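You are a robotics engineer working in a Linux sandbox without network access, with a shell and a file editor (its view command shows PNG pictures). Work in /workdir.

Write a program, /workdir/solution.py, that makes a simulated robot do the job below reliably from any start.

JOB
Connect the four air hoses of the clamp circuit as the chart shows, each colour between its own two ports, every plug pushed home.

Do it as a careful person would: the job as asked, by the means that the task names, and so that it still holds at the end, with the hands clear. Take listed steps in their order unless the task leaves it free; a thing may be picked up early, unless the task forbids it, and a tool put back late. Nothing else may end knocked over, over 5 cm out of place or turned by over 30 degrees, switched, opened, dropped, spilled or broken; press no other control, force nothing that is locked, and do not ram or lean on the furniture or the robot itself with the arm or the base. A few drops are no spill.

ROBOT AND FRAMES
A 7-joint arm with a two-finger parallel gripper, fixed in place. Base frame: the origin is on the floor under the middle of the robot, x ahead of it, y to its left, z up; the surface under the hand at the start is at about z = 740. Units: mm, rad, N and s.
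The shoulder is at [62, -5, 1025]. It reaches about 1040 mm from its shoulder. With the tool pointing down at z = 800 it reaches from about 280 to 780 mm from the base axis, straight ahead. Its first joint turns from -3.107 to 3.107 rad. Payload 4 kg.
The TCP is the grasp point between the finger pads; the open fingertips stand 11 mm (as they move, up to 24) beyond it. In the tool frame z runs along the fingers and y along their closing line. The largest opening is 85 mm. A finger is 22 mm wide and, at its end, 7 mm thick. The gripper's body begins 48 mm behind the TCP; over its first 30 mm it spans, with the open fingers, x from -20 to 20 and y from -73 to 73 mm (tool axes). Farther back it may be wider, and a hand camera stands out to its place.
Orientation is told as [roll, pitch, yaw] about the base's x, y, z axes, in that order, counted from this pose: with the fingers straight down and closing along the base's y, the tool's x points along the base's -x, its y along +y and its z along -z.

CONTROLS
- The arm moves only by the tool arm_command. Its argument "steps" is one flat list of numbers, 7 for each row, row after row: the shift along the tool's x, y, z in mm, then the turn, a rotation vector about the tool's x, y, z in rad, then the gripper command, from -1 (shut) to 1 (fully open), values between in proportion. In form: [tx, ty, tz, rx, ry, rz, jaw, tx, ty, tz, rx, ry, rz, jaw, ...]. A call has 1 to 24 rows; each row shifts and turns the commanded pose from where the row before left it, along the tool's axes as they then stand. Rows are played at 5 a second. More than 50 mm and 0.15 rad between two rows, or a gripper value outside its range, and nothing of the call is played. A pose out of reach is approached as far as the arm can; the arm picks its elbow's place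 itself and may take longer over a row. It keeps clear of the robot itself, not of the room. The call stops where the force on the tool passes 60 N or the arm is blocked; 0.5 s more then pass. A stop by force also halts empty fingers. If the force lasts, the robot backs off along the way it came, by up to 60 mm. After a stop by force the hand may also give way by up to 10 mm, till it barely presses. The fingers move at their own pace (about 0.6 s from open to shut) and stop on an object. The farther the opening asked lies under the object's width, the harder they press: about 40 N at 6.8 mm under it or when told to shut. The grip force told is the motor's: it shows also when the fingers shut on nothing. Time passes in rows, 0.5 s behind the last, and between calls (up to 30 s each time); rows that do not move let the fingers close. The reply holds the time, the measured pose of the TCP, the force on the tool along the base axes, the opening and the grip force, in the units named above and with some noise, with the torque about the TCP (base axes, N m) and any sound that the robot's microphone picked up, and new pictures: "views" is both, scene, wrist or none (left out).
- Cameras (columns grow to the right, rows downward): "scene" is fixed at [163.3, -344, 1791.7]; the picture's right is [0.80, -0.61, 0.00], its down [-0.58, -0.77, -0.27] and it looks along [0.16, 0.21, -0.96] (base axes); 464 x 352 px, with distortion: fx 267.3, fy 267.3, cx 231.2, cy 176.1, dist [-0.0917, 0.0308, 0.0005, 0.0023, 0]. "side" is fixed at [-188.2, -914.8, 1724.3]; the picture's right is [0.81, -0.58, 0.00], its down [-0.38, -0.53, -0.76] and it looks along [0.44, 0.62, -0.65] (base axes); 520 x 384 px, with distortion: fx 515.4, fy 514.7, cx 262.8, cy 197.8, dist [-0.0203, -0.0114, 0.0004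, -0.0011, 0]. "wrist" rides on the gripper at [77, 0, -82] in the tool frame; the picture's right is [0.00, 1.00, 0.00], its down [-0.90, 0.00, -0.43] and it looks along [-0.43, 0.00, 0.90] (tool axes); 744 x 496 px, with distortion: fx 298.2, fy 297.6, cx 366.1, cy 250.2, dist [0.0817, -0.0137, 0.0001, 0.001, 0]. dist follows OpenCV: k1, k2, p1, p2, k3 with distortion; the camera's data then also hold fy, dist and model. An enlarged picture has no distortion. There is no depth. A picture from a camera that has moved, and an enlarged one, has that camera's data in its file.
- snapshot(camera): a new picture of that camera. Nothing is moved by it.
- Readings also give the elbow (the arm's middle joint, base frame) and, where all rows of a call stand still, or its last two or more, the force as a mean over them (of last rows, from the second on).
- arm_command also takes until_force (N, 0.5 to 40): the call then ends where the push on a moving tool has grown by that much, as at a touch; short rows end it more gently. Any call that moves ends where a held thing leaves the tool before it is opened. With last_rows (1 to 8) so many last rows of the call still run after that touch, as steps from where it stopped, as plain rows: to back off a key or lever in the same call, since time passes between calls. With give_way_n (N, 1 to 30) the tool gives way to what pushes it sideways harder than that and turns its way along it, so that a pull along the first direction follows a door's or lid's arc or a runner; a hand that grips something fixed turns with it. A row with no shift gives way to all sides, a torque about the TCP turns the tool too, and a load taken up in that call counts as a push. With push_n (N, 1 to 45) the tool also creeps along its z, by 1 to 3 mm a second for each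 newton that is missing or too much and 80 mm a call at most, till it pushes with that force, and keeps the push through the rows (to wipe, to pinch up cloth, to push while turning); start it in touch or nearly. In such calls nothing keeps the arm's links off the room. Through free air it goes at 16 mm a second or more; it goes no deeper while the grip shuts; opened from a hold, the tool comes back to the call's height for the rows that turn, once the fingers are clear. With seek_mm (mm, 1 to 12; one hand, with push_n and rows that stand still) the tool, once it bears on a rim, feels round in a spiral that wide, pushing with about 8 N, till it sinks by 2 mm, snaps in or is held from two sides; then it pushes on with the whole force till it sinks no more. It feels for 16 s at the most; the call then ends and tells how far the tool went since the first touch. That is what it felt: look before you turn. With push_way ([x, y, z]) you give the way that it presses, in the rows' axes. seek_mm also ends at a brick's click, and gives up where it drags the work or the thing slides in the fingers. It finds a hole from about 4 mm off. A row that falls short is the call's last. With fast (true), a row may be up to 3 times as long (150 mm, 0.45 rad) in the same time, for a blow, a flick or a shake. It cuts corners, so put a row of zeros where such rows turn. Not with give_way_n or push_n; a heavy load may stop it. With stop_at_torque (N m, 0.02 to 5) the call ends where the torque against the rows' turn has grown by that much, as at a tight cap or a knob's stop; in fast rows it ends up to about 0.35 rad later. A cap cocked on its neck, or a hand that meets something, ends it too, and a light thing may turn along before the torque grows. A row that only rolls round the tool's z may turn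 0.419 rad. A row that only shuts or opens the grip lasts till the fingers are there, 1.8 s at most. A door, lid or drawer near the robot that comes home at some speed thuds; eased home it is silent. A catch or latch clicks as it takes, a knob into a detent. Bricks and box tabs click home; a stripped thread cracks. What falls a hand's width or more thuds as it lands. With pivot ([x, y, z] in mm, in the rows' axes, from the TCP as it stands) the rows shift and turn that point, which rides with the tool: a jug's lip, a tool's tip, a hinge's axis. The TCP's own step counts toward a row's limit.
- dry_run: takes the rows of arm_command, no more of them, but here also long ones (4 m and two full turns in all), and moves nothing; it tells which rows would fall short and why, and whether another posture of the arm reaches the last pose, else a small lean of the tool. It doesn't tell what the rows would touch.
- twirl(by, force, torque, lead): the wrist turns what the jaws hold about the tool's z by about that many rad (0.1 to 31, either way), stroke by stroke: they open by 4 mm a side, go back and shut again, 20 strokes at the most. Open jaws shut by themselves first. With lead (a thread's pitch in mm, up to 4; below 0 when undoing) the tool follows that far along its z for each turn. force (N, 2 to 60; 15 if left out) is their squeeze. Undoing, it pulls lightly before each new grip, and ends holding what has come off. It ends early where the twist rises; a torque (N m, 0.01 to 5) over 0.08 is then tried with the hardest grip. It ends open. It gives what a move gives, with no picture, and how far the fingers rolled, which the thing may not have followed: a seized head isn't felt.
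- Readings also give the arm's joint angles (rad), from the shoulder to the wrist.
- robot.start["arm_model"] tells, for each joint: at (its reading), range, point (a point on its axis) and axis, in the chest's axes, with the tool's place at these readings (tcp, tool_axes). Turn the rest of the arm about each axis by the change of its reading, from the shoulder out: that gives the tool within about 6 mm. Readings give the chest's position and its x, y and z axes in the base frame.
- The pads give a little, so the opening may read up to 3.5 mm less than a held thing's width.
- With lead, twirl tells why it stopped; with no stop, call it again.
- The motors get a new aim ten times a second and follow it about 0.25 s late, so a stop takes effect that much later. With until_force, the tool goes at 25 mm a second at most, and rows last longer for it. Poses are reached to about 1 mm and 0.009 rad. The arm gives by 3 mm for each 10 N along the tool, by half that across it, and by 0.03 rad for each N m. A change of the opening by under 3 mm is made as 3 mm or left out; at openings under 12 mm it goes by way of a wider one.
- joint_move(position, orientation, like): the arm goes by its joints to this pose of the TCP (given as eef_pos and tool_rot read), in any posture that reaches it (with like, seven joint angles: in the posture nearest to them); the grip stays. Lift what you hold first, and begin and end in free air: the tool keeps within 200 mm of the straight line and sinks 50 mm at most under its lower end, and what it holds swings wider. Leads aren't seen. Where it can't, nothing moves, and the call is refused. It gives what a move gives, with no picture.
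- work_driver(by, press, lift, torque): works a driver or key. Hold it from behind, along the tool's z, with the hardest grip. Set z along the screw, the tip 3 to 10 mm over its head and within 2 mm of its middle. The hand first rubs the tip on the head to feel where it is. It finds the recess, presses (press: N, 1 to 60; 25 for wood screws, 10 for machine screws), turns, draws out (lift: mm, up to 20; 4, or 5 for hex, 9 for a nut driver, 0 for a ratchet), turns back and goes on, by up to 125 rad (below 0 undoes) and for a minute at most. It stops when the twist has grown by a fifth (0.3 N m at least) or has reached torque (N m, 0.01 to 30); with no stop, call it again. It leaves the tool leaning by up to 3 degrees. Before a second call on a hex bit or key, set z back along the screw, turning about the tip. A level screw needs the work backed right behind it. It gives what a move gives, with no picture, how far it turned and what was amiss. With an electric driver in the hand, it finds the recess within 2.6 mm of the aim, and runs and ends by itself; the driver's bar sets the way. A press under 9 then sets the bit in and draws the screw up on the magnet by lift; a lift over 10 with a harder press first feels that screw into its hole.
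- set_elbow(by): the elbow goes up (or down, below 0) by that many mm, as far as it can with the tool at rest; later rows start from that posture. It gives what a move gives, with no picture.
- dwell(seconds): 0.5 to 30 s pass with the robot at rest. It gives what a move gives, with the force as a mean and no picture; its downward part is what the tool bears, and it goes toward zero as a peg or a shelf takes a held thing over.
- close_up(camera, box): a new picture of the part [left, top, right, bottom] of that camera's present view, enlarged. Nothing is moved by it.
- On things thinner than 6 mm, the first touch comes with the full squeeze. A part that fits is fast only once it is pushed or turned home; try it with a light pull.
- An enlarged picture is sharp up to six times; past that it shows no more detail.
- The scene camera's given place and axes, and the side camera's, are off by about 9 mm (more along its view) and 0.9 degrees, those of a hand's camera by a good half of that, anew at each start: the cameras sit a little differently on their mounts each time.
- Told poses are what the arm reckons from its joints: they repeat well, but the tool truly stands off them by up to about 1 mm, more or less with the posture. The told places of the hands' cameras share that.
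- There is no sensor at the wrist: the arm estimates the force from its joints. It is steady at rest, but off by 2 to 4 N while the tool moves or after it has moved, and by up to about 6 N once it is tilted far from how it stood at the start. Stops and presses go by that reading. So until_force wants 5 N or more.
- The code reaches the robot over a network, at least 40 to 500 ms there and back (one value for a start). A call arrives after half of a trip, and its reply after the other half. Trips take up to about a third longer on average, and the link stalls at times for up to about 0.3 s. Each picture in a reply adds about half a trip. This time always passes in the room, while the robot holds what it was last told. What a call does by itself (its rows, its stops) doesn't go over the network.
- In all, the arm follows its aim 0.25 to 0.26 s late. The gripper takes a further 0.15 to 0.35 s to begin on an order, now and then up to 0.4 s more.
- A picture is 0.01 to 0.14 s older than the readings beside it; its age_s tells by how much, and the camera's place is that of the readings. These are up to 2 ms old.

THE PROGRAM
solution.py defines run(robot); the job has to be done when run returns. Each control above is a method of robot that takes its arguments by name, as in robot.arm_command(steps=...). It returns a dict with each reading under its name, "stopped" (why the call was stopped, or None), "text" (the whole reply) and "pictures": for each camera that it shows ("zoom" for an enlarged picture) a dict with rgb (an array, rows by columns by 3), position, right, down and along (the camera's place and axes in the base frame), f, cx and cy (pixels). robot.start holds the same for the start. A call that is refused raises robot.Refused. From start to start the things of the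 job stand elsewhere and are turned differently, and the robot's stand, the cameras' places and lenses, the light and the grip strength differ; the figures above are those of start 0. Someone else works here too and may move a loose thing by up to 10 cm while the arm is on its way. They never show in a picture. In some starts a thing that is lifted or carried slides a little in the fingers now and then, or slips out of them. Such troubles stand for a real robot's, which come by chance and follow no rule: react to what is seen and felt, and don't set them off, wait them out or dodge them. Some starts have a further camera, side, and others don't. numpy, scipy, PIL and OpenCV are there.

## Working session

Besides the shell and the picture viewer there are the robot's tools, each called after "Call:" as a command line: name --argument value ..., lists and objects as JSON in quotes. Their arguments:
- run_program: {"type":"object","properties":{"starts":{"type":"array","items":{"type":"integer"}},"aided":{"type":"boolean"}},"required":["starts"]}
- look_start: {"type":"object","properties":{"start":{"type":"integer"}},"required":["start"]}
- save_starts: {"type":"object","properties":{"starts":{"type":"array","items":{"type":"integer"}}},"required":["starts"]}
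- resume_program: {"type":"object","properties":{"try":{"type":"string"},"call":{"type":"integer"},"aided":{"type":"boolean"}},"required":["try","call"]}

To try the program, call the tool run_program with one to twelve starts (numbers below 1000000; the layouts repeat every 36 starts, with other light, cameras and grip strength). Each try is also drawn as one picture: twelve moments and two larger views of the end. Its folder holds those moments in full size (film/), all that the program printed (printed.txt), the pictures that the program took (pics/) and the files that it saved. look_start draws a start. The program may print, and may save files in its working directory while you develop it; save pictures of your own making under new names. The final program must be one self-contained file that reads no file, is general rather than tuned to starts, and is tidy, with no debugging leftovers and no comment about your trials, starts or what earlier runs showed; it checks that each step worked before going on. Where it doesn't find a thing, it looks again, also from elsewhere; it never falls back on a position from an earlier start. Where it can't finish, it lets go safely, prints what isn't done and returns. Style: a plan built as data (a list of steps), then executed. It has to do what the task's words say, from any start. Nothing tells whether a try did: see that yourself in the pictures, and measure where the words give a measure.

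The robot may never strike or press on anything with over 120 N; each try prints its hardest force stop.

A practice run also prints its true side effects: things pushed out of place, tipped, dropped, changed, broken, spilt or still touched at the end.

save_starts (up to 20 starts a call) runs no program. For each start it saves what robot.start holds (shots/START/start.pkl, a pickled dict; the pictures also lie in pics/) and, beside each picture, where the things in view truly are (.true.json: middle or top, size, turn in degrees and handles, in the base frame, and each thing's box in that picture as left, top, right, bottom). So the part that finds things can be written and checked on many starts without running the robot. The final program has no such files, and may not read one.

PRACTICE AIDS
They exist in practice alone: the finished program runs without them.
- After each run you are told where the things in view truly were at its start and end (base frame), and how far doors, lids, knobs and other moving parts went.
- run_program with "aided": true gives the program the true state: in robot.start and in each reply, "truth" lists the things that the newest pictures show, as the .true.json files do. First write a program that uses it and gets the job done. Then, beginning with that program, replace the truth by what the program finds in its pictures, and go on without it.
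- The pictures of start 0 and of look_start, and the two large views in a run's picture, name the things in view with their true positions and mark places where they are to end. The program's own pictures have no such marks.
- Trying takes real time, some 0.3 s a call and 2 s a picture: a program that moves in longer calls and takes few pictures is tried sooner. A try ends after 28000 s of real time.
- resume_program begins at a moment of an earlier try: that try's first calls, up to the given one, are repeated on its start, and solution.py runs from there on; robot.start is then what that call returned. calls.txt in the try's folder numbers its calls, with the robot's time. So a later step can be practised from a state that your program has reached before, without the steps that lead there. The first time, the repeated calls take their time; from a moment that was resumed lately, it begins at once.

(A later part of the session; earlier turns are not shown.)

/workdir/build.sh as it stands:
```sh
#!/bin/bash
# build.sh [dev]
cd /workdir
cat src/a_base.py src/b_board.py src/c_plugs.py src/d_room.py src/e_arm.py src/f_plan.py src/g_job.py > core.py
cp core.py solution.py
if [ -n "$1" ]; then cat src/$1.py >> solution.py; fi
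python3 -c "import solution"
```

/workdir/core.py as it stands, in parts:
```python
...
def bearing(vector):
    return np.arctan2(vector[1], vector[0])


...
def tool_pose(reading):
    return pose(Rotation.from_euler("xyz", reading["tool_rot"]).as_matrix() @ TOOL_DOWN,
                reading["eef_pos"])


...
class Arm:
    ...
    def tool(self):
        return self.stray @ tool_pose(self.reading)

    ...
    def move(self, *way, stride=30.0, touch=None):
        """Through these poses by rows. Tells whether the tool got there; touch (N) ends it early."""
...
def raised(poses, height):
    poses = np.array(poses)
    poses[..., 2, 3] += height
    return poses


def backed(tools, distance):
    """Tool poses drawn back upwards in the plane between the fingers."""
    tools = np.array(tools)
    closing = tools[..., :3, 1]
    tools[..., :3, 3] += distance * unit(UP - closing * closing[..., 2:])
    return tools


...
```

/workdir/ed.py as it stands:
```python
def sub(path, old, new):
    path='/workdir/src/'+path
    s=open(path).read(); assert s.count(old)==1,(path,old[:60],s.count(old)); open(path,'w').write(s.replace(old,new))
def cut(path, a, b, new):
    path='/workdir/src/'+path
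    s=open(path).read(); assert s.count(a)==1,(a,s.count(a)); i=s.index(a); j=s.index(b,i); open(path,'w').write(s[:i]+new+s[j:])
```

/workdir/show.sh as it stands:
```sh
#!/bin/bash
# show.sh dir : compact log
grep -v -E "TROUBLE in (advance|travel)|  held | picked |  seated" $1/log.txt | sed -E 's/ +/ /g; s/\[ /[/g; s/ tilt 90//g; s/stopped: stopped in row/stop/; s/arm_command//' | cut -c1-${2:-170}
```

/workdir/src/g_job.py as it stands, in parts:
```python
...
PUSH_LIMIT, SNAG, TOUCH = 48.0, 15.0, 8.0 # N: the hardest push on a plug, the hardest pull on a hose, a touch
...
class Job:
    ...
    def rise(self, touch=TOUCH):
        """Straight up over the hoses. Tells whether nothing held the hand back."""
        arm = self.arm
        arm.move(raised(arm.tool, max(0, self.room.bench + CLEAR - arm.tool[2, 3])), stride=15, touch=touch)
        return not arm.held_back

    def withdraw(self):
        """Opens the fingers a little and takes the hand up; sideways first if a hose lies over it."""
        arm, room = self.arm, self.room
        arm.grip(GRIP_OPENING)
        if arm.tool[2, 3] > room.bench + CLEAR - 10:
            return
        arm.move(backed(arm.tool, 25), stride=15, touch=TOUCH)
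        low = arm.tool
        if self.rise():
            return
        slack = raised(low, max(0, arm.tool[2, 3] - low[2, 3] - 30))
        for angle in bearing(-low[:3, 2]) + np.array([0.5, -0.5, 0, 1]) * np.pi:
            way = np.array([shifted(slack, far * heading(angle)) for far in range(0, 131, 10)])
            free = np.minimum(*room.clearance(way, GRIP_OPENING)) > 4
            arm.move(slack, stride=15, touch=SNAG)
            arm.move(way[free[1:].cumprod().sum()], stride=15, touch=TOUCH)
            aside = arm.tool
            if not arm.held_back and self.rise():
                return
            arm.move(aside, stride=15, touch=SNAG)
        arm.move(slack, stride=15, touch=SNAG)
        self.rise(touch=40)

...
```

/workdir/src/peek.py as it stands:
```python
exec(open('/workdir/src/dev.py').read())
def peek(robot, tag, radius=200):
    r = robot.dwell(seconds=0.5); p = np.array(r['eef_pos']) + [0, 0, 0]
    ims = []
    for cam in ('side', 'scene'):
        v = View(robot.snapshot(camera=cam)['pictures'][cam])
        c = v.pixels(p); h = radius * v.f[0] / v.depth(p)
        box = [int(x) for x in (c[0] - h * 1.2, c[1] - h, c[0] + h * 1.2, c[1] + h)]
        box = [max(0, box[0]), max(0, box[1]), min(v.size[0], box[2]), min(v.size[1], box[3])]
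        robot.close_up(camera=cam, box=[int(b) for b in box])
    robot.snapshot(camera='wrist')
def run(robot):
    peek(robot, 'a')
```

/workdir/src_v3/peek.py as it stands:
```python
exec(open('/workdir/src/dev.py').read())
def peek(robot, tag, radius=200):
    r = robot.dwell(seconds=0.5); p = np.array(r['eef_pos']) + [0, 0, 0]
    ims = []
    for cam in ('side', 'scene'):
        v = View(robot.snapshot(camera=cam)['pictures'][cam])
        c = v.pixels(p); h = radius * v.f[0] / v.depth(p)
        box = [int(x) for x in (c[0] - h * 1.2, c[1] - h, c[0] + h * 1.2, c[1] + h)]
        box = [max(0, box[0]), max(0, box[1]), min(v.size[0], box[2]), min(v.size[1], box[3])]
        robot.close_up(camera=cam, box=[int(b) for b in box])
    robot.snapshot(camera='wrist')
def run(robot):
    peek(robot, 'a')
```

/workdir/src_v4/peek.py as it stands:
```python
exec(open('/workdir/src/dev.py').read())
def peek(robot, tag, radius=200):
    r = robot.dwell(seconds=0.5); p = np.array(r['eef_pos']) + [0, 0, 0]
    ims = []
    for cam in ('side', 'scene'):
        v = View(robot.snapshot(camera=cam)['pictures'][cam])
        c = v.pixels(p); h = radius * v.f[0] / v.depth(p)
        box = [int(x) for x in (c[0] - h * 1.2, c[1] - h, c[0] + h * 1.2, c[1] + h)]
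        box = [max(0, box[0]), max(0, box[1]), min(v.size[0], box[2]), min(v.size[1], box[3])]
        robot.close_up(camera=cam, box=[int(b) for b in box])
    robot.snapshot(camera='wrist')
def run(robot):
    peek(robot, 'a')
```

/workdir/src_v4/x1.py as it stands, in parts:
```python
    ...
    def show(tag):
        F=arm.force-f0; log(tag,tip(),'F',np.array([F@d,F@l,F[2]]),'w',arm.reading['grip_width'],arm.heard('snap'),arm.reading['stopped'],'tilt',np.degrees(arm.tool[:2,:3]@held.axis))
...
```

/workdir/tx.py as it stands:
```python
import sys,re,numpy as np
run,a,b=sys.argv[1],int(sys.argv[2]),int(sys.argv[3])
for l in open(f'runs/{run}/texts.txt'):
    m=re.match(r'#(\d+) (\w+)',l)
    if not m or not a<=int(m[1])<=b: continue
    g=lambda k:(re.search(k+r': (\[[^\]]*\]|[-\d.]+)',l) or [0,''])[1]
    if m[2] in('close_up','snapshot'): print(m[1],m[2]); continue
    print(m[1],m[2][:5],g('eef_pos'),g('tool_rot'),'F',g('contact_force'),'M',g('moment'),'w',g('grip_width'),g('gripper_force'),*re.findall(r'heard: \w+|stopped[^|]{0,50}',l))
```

Call:
resume_program --try "020_start4" --call 137 --aided true

```text
start 4: the program ran to its end; ended at 296 s after 8 calls; force stops 0; side effects: none; picture: runs/022_start4/film.png
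truly, at the start (base frame, mm): blue air hose middle [107.0, -769.0, 743.0]; blue hose plug middle [185.0, -697.0, 747.0], turned 25.0 degrees; blue hose plug middle [213.0, -776.0, 747.0], turned 16.0 degrees; red air hose middle [537.0, -91.0, 743.0]; red hose plug middle [439.0, -133.0, 747.0], turned 54.0 degrees; red hose plug middle [500.0, -191.0, 747.0], turned 47.0 degrees; yellow air hose middle [9.0, -635.0, 743.0]; yellow hose plug middle [75.0, -551.0, 747.0], turned 29.0 degrees; yellow hose plug middle [115.0, -625.0, 747.0], turned 17.0 degrees; green air hose middle [745.0, -261.0, 743.0]; green hose plug middle [647.0, -303.0, 747.0], turned 37.0 degrees; green hose plug middle [708.0, -361.0, 747.0], turned 66.0 degrees
truly, at the end (base frame, mm): blue air hose middle [107.0, -769.0, 743.0]; blue hose plug middle [185.0, -697.0, 747.0], turned 25.0 degrees; blue hose plug middle [213.0, -776.0, 747.0], turned 16.0 degrees; red air hose middle [537.0, -91.0, 743.0]; red hose plug middle [439.0, -133.0, 747.0], turned 54.0 degrees; red hose plug middle [500.0, -191.0, 747.0], turned 47.0 degrees; yellow air hose middle [313.0, -488.0, 902.0]; yellow hose plug middle [264.0, -497.0, 810.0], turned -120.0 degrees; yellow hose plug middle [369.0, -510.0, 810.0], turned -76.0 degrees; green air hose middle [745.0, -261.0, 743.0]; green hose plug middle [647.0, -303.0, 747.0], turned 37.0 degrees; green hose plug middle [708.0, -361.0, 747.0], turned 66.0 degrees
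   #1 arm_command {} stopped:  [] [319.0, -520.6, 849.5] F [1.1, 1.8, -1.8] w 24.8
   #2 arm_command {'until_force': 8.0} stopped:  [] [319.0, -520.5, 875.4] F [1.4, 0.6, -3.2] w 24.8
   #3 arm_command {'until_force': 8.0} stopped: stopped in row 3: the force on the tool changed by as much as was aske [] [320.1, -520.5, 900.7] F [2.1, -0.4, -5.5] w 24.4
#3 283s  RISE HELD [ 320.1 -520.5  900.7] [ 2.1 -0.4 -5.5]
   #4 arm_command {'until_force': 15.0} stopped:  [] [317.7, -520.3, 875.9] F [0.7, 0.2, -2.1] w 24.8
   #5 arm_command {'until_force': 8.0} stopped:  [] [352.8, -646.5, 875.4] F [1.7, 1.5, -2.5] w 24.8
   #6 arm_command {'until_force': 8.0} stopped:  [] [352.8, -646.2, 991.2] F [0.0, 1.1, -1.9] w 24.8
   #7 snapshot {} stopped:  [] None F None w None
   #8 snapshot {} stopped:  [] None F None w None
```

Call:
resume_program --try "020_start10" --call 95 --aided true

```text
start 10: the program ran to its end; ended at 270 s after 20 calls; force stops 0; side effects: none; picture: runs/023_start10/film.png
truly, at the start (base frame, mm): blue air hose middle [640.0, -342.0, 743.0]; blue hose plug middle [571.0, -260.0, 747.0], turned 112.0 degrees; blue hose plug middle [652.0, -236.0, 747.0], turned 103.0 degrees; red air hose middle [391.0, 397.0, 743.0]; red hose plug middle [307.0, 330.0, 747.0], turned 68.0 degrees; red hose plug middle [381.0, 290.0, 747.0], turned 62.0 degrees; yellow air hose middle [415.0, -366.0, 743.0]; yellow hose plug middle [354.0, -278.0, 747.0], turned 103.0 degrees; yellow hose plug middle [436.0, -261.0, 747.0], turned 90.0 degrees; green air hose middle [516.0, 421.0, 743.0]; green hose plug middle [479.0, 321.0, 747.0], turned 83.0 degrees; green hose plug middle [563.0, 326.0, 747.0], turned 113.0 degrees
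truly, at the end (base frame, mm): blue air hose middle [640.0, -342.0, 743.0]; blue hose plug middle [571.0, -260.0, 747.0], turned 112.0 degrees; blue hose plug middle [652.0, -236.0, 747.0], turned 103.0 degrees; red air hose middle [391.0, 397.0, 743.0]; red hose plug middle [307.0, 330.0, 747.0], turned 68.0 degrees; red hose plug middle [381.0, 290.0, 747.0], turned 62.0 degrees; yellow air hose middle [488.0, -88.0, 904.0]; yellow hose plug middle [438.0, -115.0, 810.0], turned -75.0 degrees; yellow hose plug middle [522.0, -50.0, 810.0], turned 30.0 degrees; green air hose middle [516.0, 421.0, 743.0]; green hose plug middle [479.0, 321.0, 747.0], turned 83.0 degrees; green hose plug middle [563.0, 326.0, 747.0], turned 113.0 degrees
   #1 arm_command {} stopped:  [] [543.2, -92.0, 854.0] F [0.3, -1.3, -2.7] w 25.6
   #2 arm_command {'until_force': 8.0} stopped:  [] [543.5, -91.5, 877.8] F [0.3, 1.5, -5.4] w 25.2
   #3 arm_command {'until_force': 8.0} stopped: stopped in row 2: the force on the tool changed by as much as was aske [] [541.8, -88.5, 886.3] F [1.0, 1.6, -6.7] w 25.2
#3 227s  RISE HELD [541.8 -88.5 886.3] [ 1.   1.6 -6.7]
   #4 arm_command {'until_force': 15.0} stopped:  [] [543.6, -92.7, 878.7] F [1.6, 0.0, -3.5] w 25.2
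   #5 arm_command {'until_force': 8.0} stopped: stopped in row 6: the force on the tool changed by as much as was aske [] [596.0, -59.4, 875.0] F [0.9, -0.7, -4.2] w 25.2
   #6 arm_command {'until_force': 15.0} stopped:  [] [595.7, -60.0, 874.8] F [1.0, -0.7, -3.9] w 25.2
   #7 arm_command {'until_force': 15.0} stopped:  [] [543.5, -92.0, 878.6] F [1.4, -0.7, -3.9] w 25.2
   #8 arm_command {'until_force': 8.0} stopped: stopped in row 4: the force on the tool changed by as much as was aske [] [506.7, -109.6, 876.3] F [2.1, 1.8, -5.5] w 25.2
   #9 arm_command {'until_force': 15.0} stopped:  [] [506.7, -109.7, 876.3] F [2.0, 1.6, -5.3] w 25.2
   #10 arm_command {'until_force': 15.0} stopped:  [] [543.4, -91.7, 877.6] F [-1.3, -0.8, -4.4] w 25.6
   #11 arm_command {'until_force': 8.0} stopped: stopped in row 2: the force on the tool changed by as much as was aske [] [551.1, -105.1, 873.6] F [-1.2, 1.4, -5.7] w 25.2
   #12 arm_command {'until_force': 15.0} stopped:  [] [551.1, -105.0, 873.4] F [-1.0, 1.3, -5.6] w 25.2
   #13 arm_command {'until_force': 15.0} stopped:  [] [543.5, -91.9, 879.6] F [1.9, -1.7, -3.2] w 25.6
   #14 arm_command {'until_force': 8.0} stopped:  [] [478.9, 21.4, 877.9] F [1.2, -2.1, -4.0] w 25.6
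   #15 arm_command {'until_force': 8.0} stopped: stopped in row 2: the force on the tool changed by as much as was aske [] [479.3, 20.2, 891.1] F [1.5, -1.4, -5.6] w 25.6
#15 256s  RISE HELD [479.3  20.2 891.1] [ 1.5 -1.4 -5.6]
   #16 arm_command {'until_force': 15.0} stopped:  [] [478.2, 22.5, 878.7] F [0.4, -1.0, -3.3] w 25.6
   #17 arm_command {'until_force': 15.0} stopped:  [] [543.7, -91.3, 878.3] F [1.7, 0.7, -5.3] w 25.6
   #18 arm_command {'until_force': 40} stopped:  [] [544.3, -92.1, 991.2] F [0.7, -0.7, -5.9] w 25.6
   #19 snapshot {} stopped:  [] None F None w None
   #20 snapshot {} stopped:  [] None F None w None
```

Call:
resume_program --try "020_start3" --call 107 --aided true

```text
start 3: the program ran to its end; ended at 284 s after 15 calls; force stops 0; side effects: none; picture: runs/024_start3/film.png
truly, at the start (base frame, mm): blue air hose middle [542.0, -474.0, 743.0]; blue hose plug middle [537.0, -367.0, 747.0], turned 75.0 degrees; blue hose plug middle [615.0, -396.0, 747.0], turned 67.0 degrees; red air hose middle [333.0, 203.0, 743.0]; red hose plug middle [257.0, 128.0, 747.0], turned 75.0 degrees; red hose plug middle [335.0, 97.0, 747.0], turned 69.0 degrees; yellow air hose middle [230.0, -445.0, 743.0]; yellow hose plug middle [252.0, -340.0, 747.0], turned -7.0 degrees; yellow hose plug middle [321.0, -388.0, 747.0], turned -13.0 degrees; green air hose middle [538.0, 249.0, 743.0]; green hose plug middle [496.0, 151.0, 747.0], turned 80.0 degrees; green hose plug middle [580.0, 151.0, 747.0], turned 110.0 degrees
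truly, at the end (base frame, mm): blue air hose middle [542.0, -474.0, 743.0]; blue hose plug middle [537.0, -367.0, 747.0], turned 75.0 degrees; blue hose plug middle [615.0, -396.0, 747.0], turned 67.0 degrees; red air hose middle [333.0, 203.0, 743.0]; red hose plug middle [257.0, 128.0, 747.0], turned 75.0 degrees; red hose plug middle [335.0, 97.0, 747.0], turned 69.0 degrees; yellow air hose middle [393.0, -231.0, 883.0]; yellow hose plug middle [472.0, -200.0, 810.0], turned 164.0 degrees; yellow hose plug middle [387.0, -265.0, 810.0], turned -119.0 degrees; green air hose middle [538.0, 249.0, 743.0]; green hose plug middle [496.0, 151.0, 747.0], turned 80.0 degrees; green hose plug middle [580.0, 151.0, 747.0], turned 110.0 degrees
   #1 arm_command {} stopped:  [] [456.5, -246.9, 855.5] F [0.8, 0.1, -2.9] w 25.2
   #2 arm_command {'until_force': 8.0} stopped:  [] [457.1, -247.1, 880.3] F [1.4, 2.0, -6.4] w 25.2
   #3 arm_command {'until_force': 8.0} stopped: stopped in row 3: the force on the tool changed by as much as was aske [] [457.3, -246.7, 898.3] F [0.9, 2.1, -5.3] w 25.2
#3 246s  RISE HELD [ 457.3 -246.7  898.3] [ 0.9  2.1 -5.3]
   #4 arm_command {'until_force': 15.0} stopped:  [] [456.6, -247.6, 881.5] F [-0.6, -1.4, -2.1] w 25.6
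   #5 arm_command {'until_force': 8.0} stopped: stopped in row 7: the force on the tool changed by as much as was aske [] [542.5, -270.2, 876.7] F [-2.0, 1.2, -2.7] w 25.6
   #6 arm_command {'until_force': 15.0} stopped:  [] [542.0, -270.1, 876.9] F [-1.7, 1.4, -3.6] w 25.6
   #7 arm_command {'until_force': 15.0} stopped:  [] [457.4, -247.9, 881.6] F [-0.9, -0.6, -1.8] w 25.6
   #8 arm_command {'until_force': 8.0} stopped:  [] [333.3, -213.1, 880.4] F [4.0, -1.7, -1.9] w 24.8
   #9 arm_command {'until_force': 8.0} stopped: stopped in row 2: the force on the tool changed by as much as was aske [] [335.0, -215.0, 890.3] F [5.2, -0.6, -3.0] w 24.8
#9 265s  RISE HELD [ 335.  -215.   890.3] [ 5.2 -0.6 -3. ]
   #10 arm_command {'until_force': 15.0} stopped:  [] [333.2, -213.0, 881.0] F [2.7, -1.7, -0.6] w 25.2
   #11 arm_command {'until_force': 15.0} stopped:  [] [456.5, -245.7, 879.5] F [-0.7, 1.0, -1.2] w 25.6
   #12 arm_command {'until_force': 8.0} stopped:  [] [421.4, -372.4, 880.3] F [-0.4, -1.5, -1.0] w 25.6
   #13 arm_command {'until_force': 8.0} stopped:  [] [420.9, -372.6, 990.7] F [-2.4, -1.9, -1.4] w 25.6
   #14 snapshot {} stopped:  [] None F None w None
   #15 snapshot {} stopped:  [] None F None w None
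```

Call:
resume_program --try "020_start3" --call 370 --aided true

```text
start 3: the program ran to its end; ended at 895 s after 8 calls; force stops 1, the hardest at 62 N; side effects: none; picture: runs/025_start3/film.png
truly, at the start (base frame, mm): blue air hose middle [542.0, -474.0, 743.0]; blue hose plug middle [537.0, -367.0, 747.0], turned 75.0 degrees; blue hose plug middle [615.0, -396.0, 747.0], turned 67.0 degrees; red air hose middle [333.0, 203.0, 743.0]; red hose plug middle [257.0, 128.0, 747.0], turned 75.0 degrees; red hose plug middle [335.0, 97.0, 747.0], turned 69.0 degrees; yellow air hose middle [230.0, -445.0, 743.0]; yellow hose plug middle [252.0, -340.0, 747.0], turned -7.0 degrees; yellow hose plug middle [321.0, -388.0, 747.0], turned -13.0 degrees; green air hose middle [538.0, 249.0, 743.0]; green hose plug middle [496.0, 151.0, 747.0], turned 80.0 degrees; green hose plug middle [580.0, 151.0, 747.0], turned 110.0 degrees
truly, at the end (base frame, mm): blue air hose middle [419.0, -44.0, 897.0]; blue hose plug middle [389.0, -100.0, 810.0], turned 90.0 degrees; blue hose plug middle [400.0, 20.0, 810.0], turned -134.0 degrees; red air hose middle [377.0, -298.0, 807.0]; red hose plug middle [388.0, -209.0, 810.0], turned 74.0 degrees; red hose plug middle [268.0, -332.0, 748.0], turned -92.0 degrees; yellow air hose middle [419.0, -264.0, 884.0]; yellow hose plug middle [472.0, -200.0, 810.0], turned 166.0 degrees; yellow hose plug middle [388.0, -265.0, 810.0], turned -118.0 degrees; green air hose middle [485.0, -212.0, 846.0]; green hose plug middle [472.0, -295.0, 810.0], turned -104.0 degrees; green hose plug middle [452.0, -125.0, 810.0], turned -115.0 degrees
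   #1 arm_command {} stopped:  [] [400.4, -166.0, 855.6] F [-2.7, -1.1, -0.6] w 25.6
   #2 arm_command {'until_force': 8.0} stopped:  [] [400.8, -165.6, 880.0] F [0.0, -1.8, -1.8] w 25.6
   #3 arm_command {'until_force': 8.0} stopped: stopped in row 4: the force on the tool changed by as much as was aske [] [399.7, -166.1, 923.1] F [-1.7, -0.1, -3.7] w 25.6
#3 882s  RISE HELD [ 399.7 -166.1  923.1] [-1.7 -0.1 -3.7]
   #4 arm_command {'until_force': 15.0} stopped:  [] [401.8, -164.6, 894.6] F [0.1, 0.5, 0.1] w 25.6
   #5 arm_command {'until_force': 8.0} stopped:  [] [275.5, -130.8, 893.0] F [-0.4, -1.2, -0.7] w 25.6
   #6 arm_command {'until_force': 8.0} stopped:  [] [276.1, -130.7, 989.8] F [-0.7, -1.3, -2.5] w 25.6
   #7 snapshot {} stopped:  [] None F None w None
   #8 snapshot {} stopped:  [] None F None w None
```

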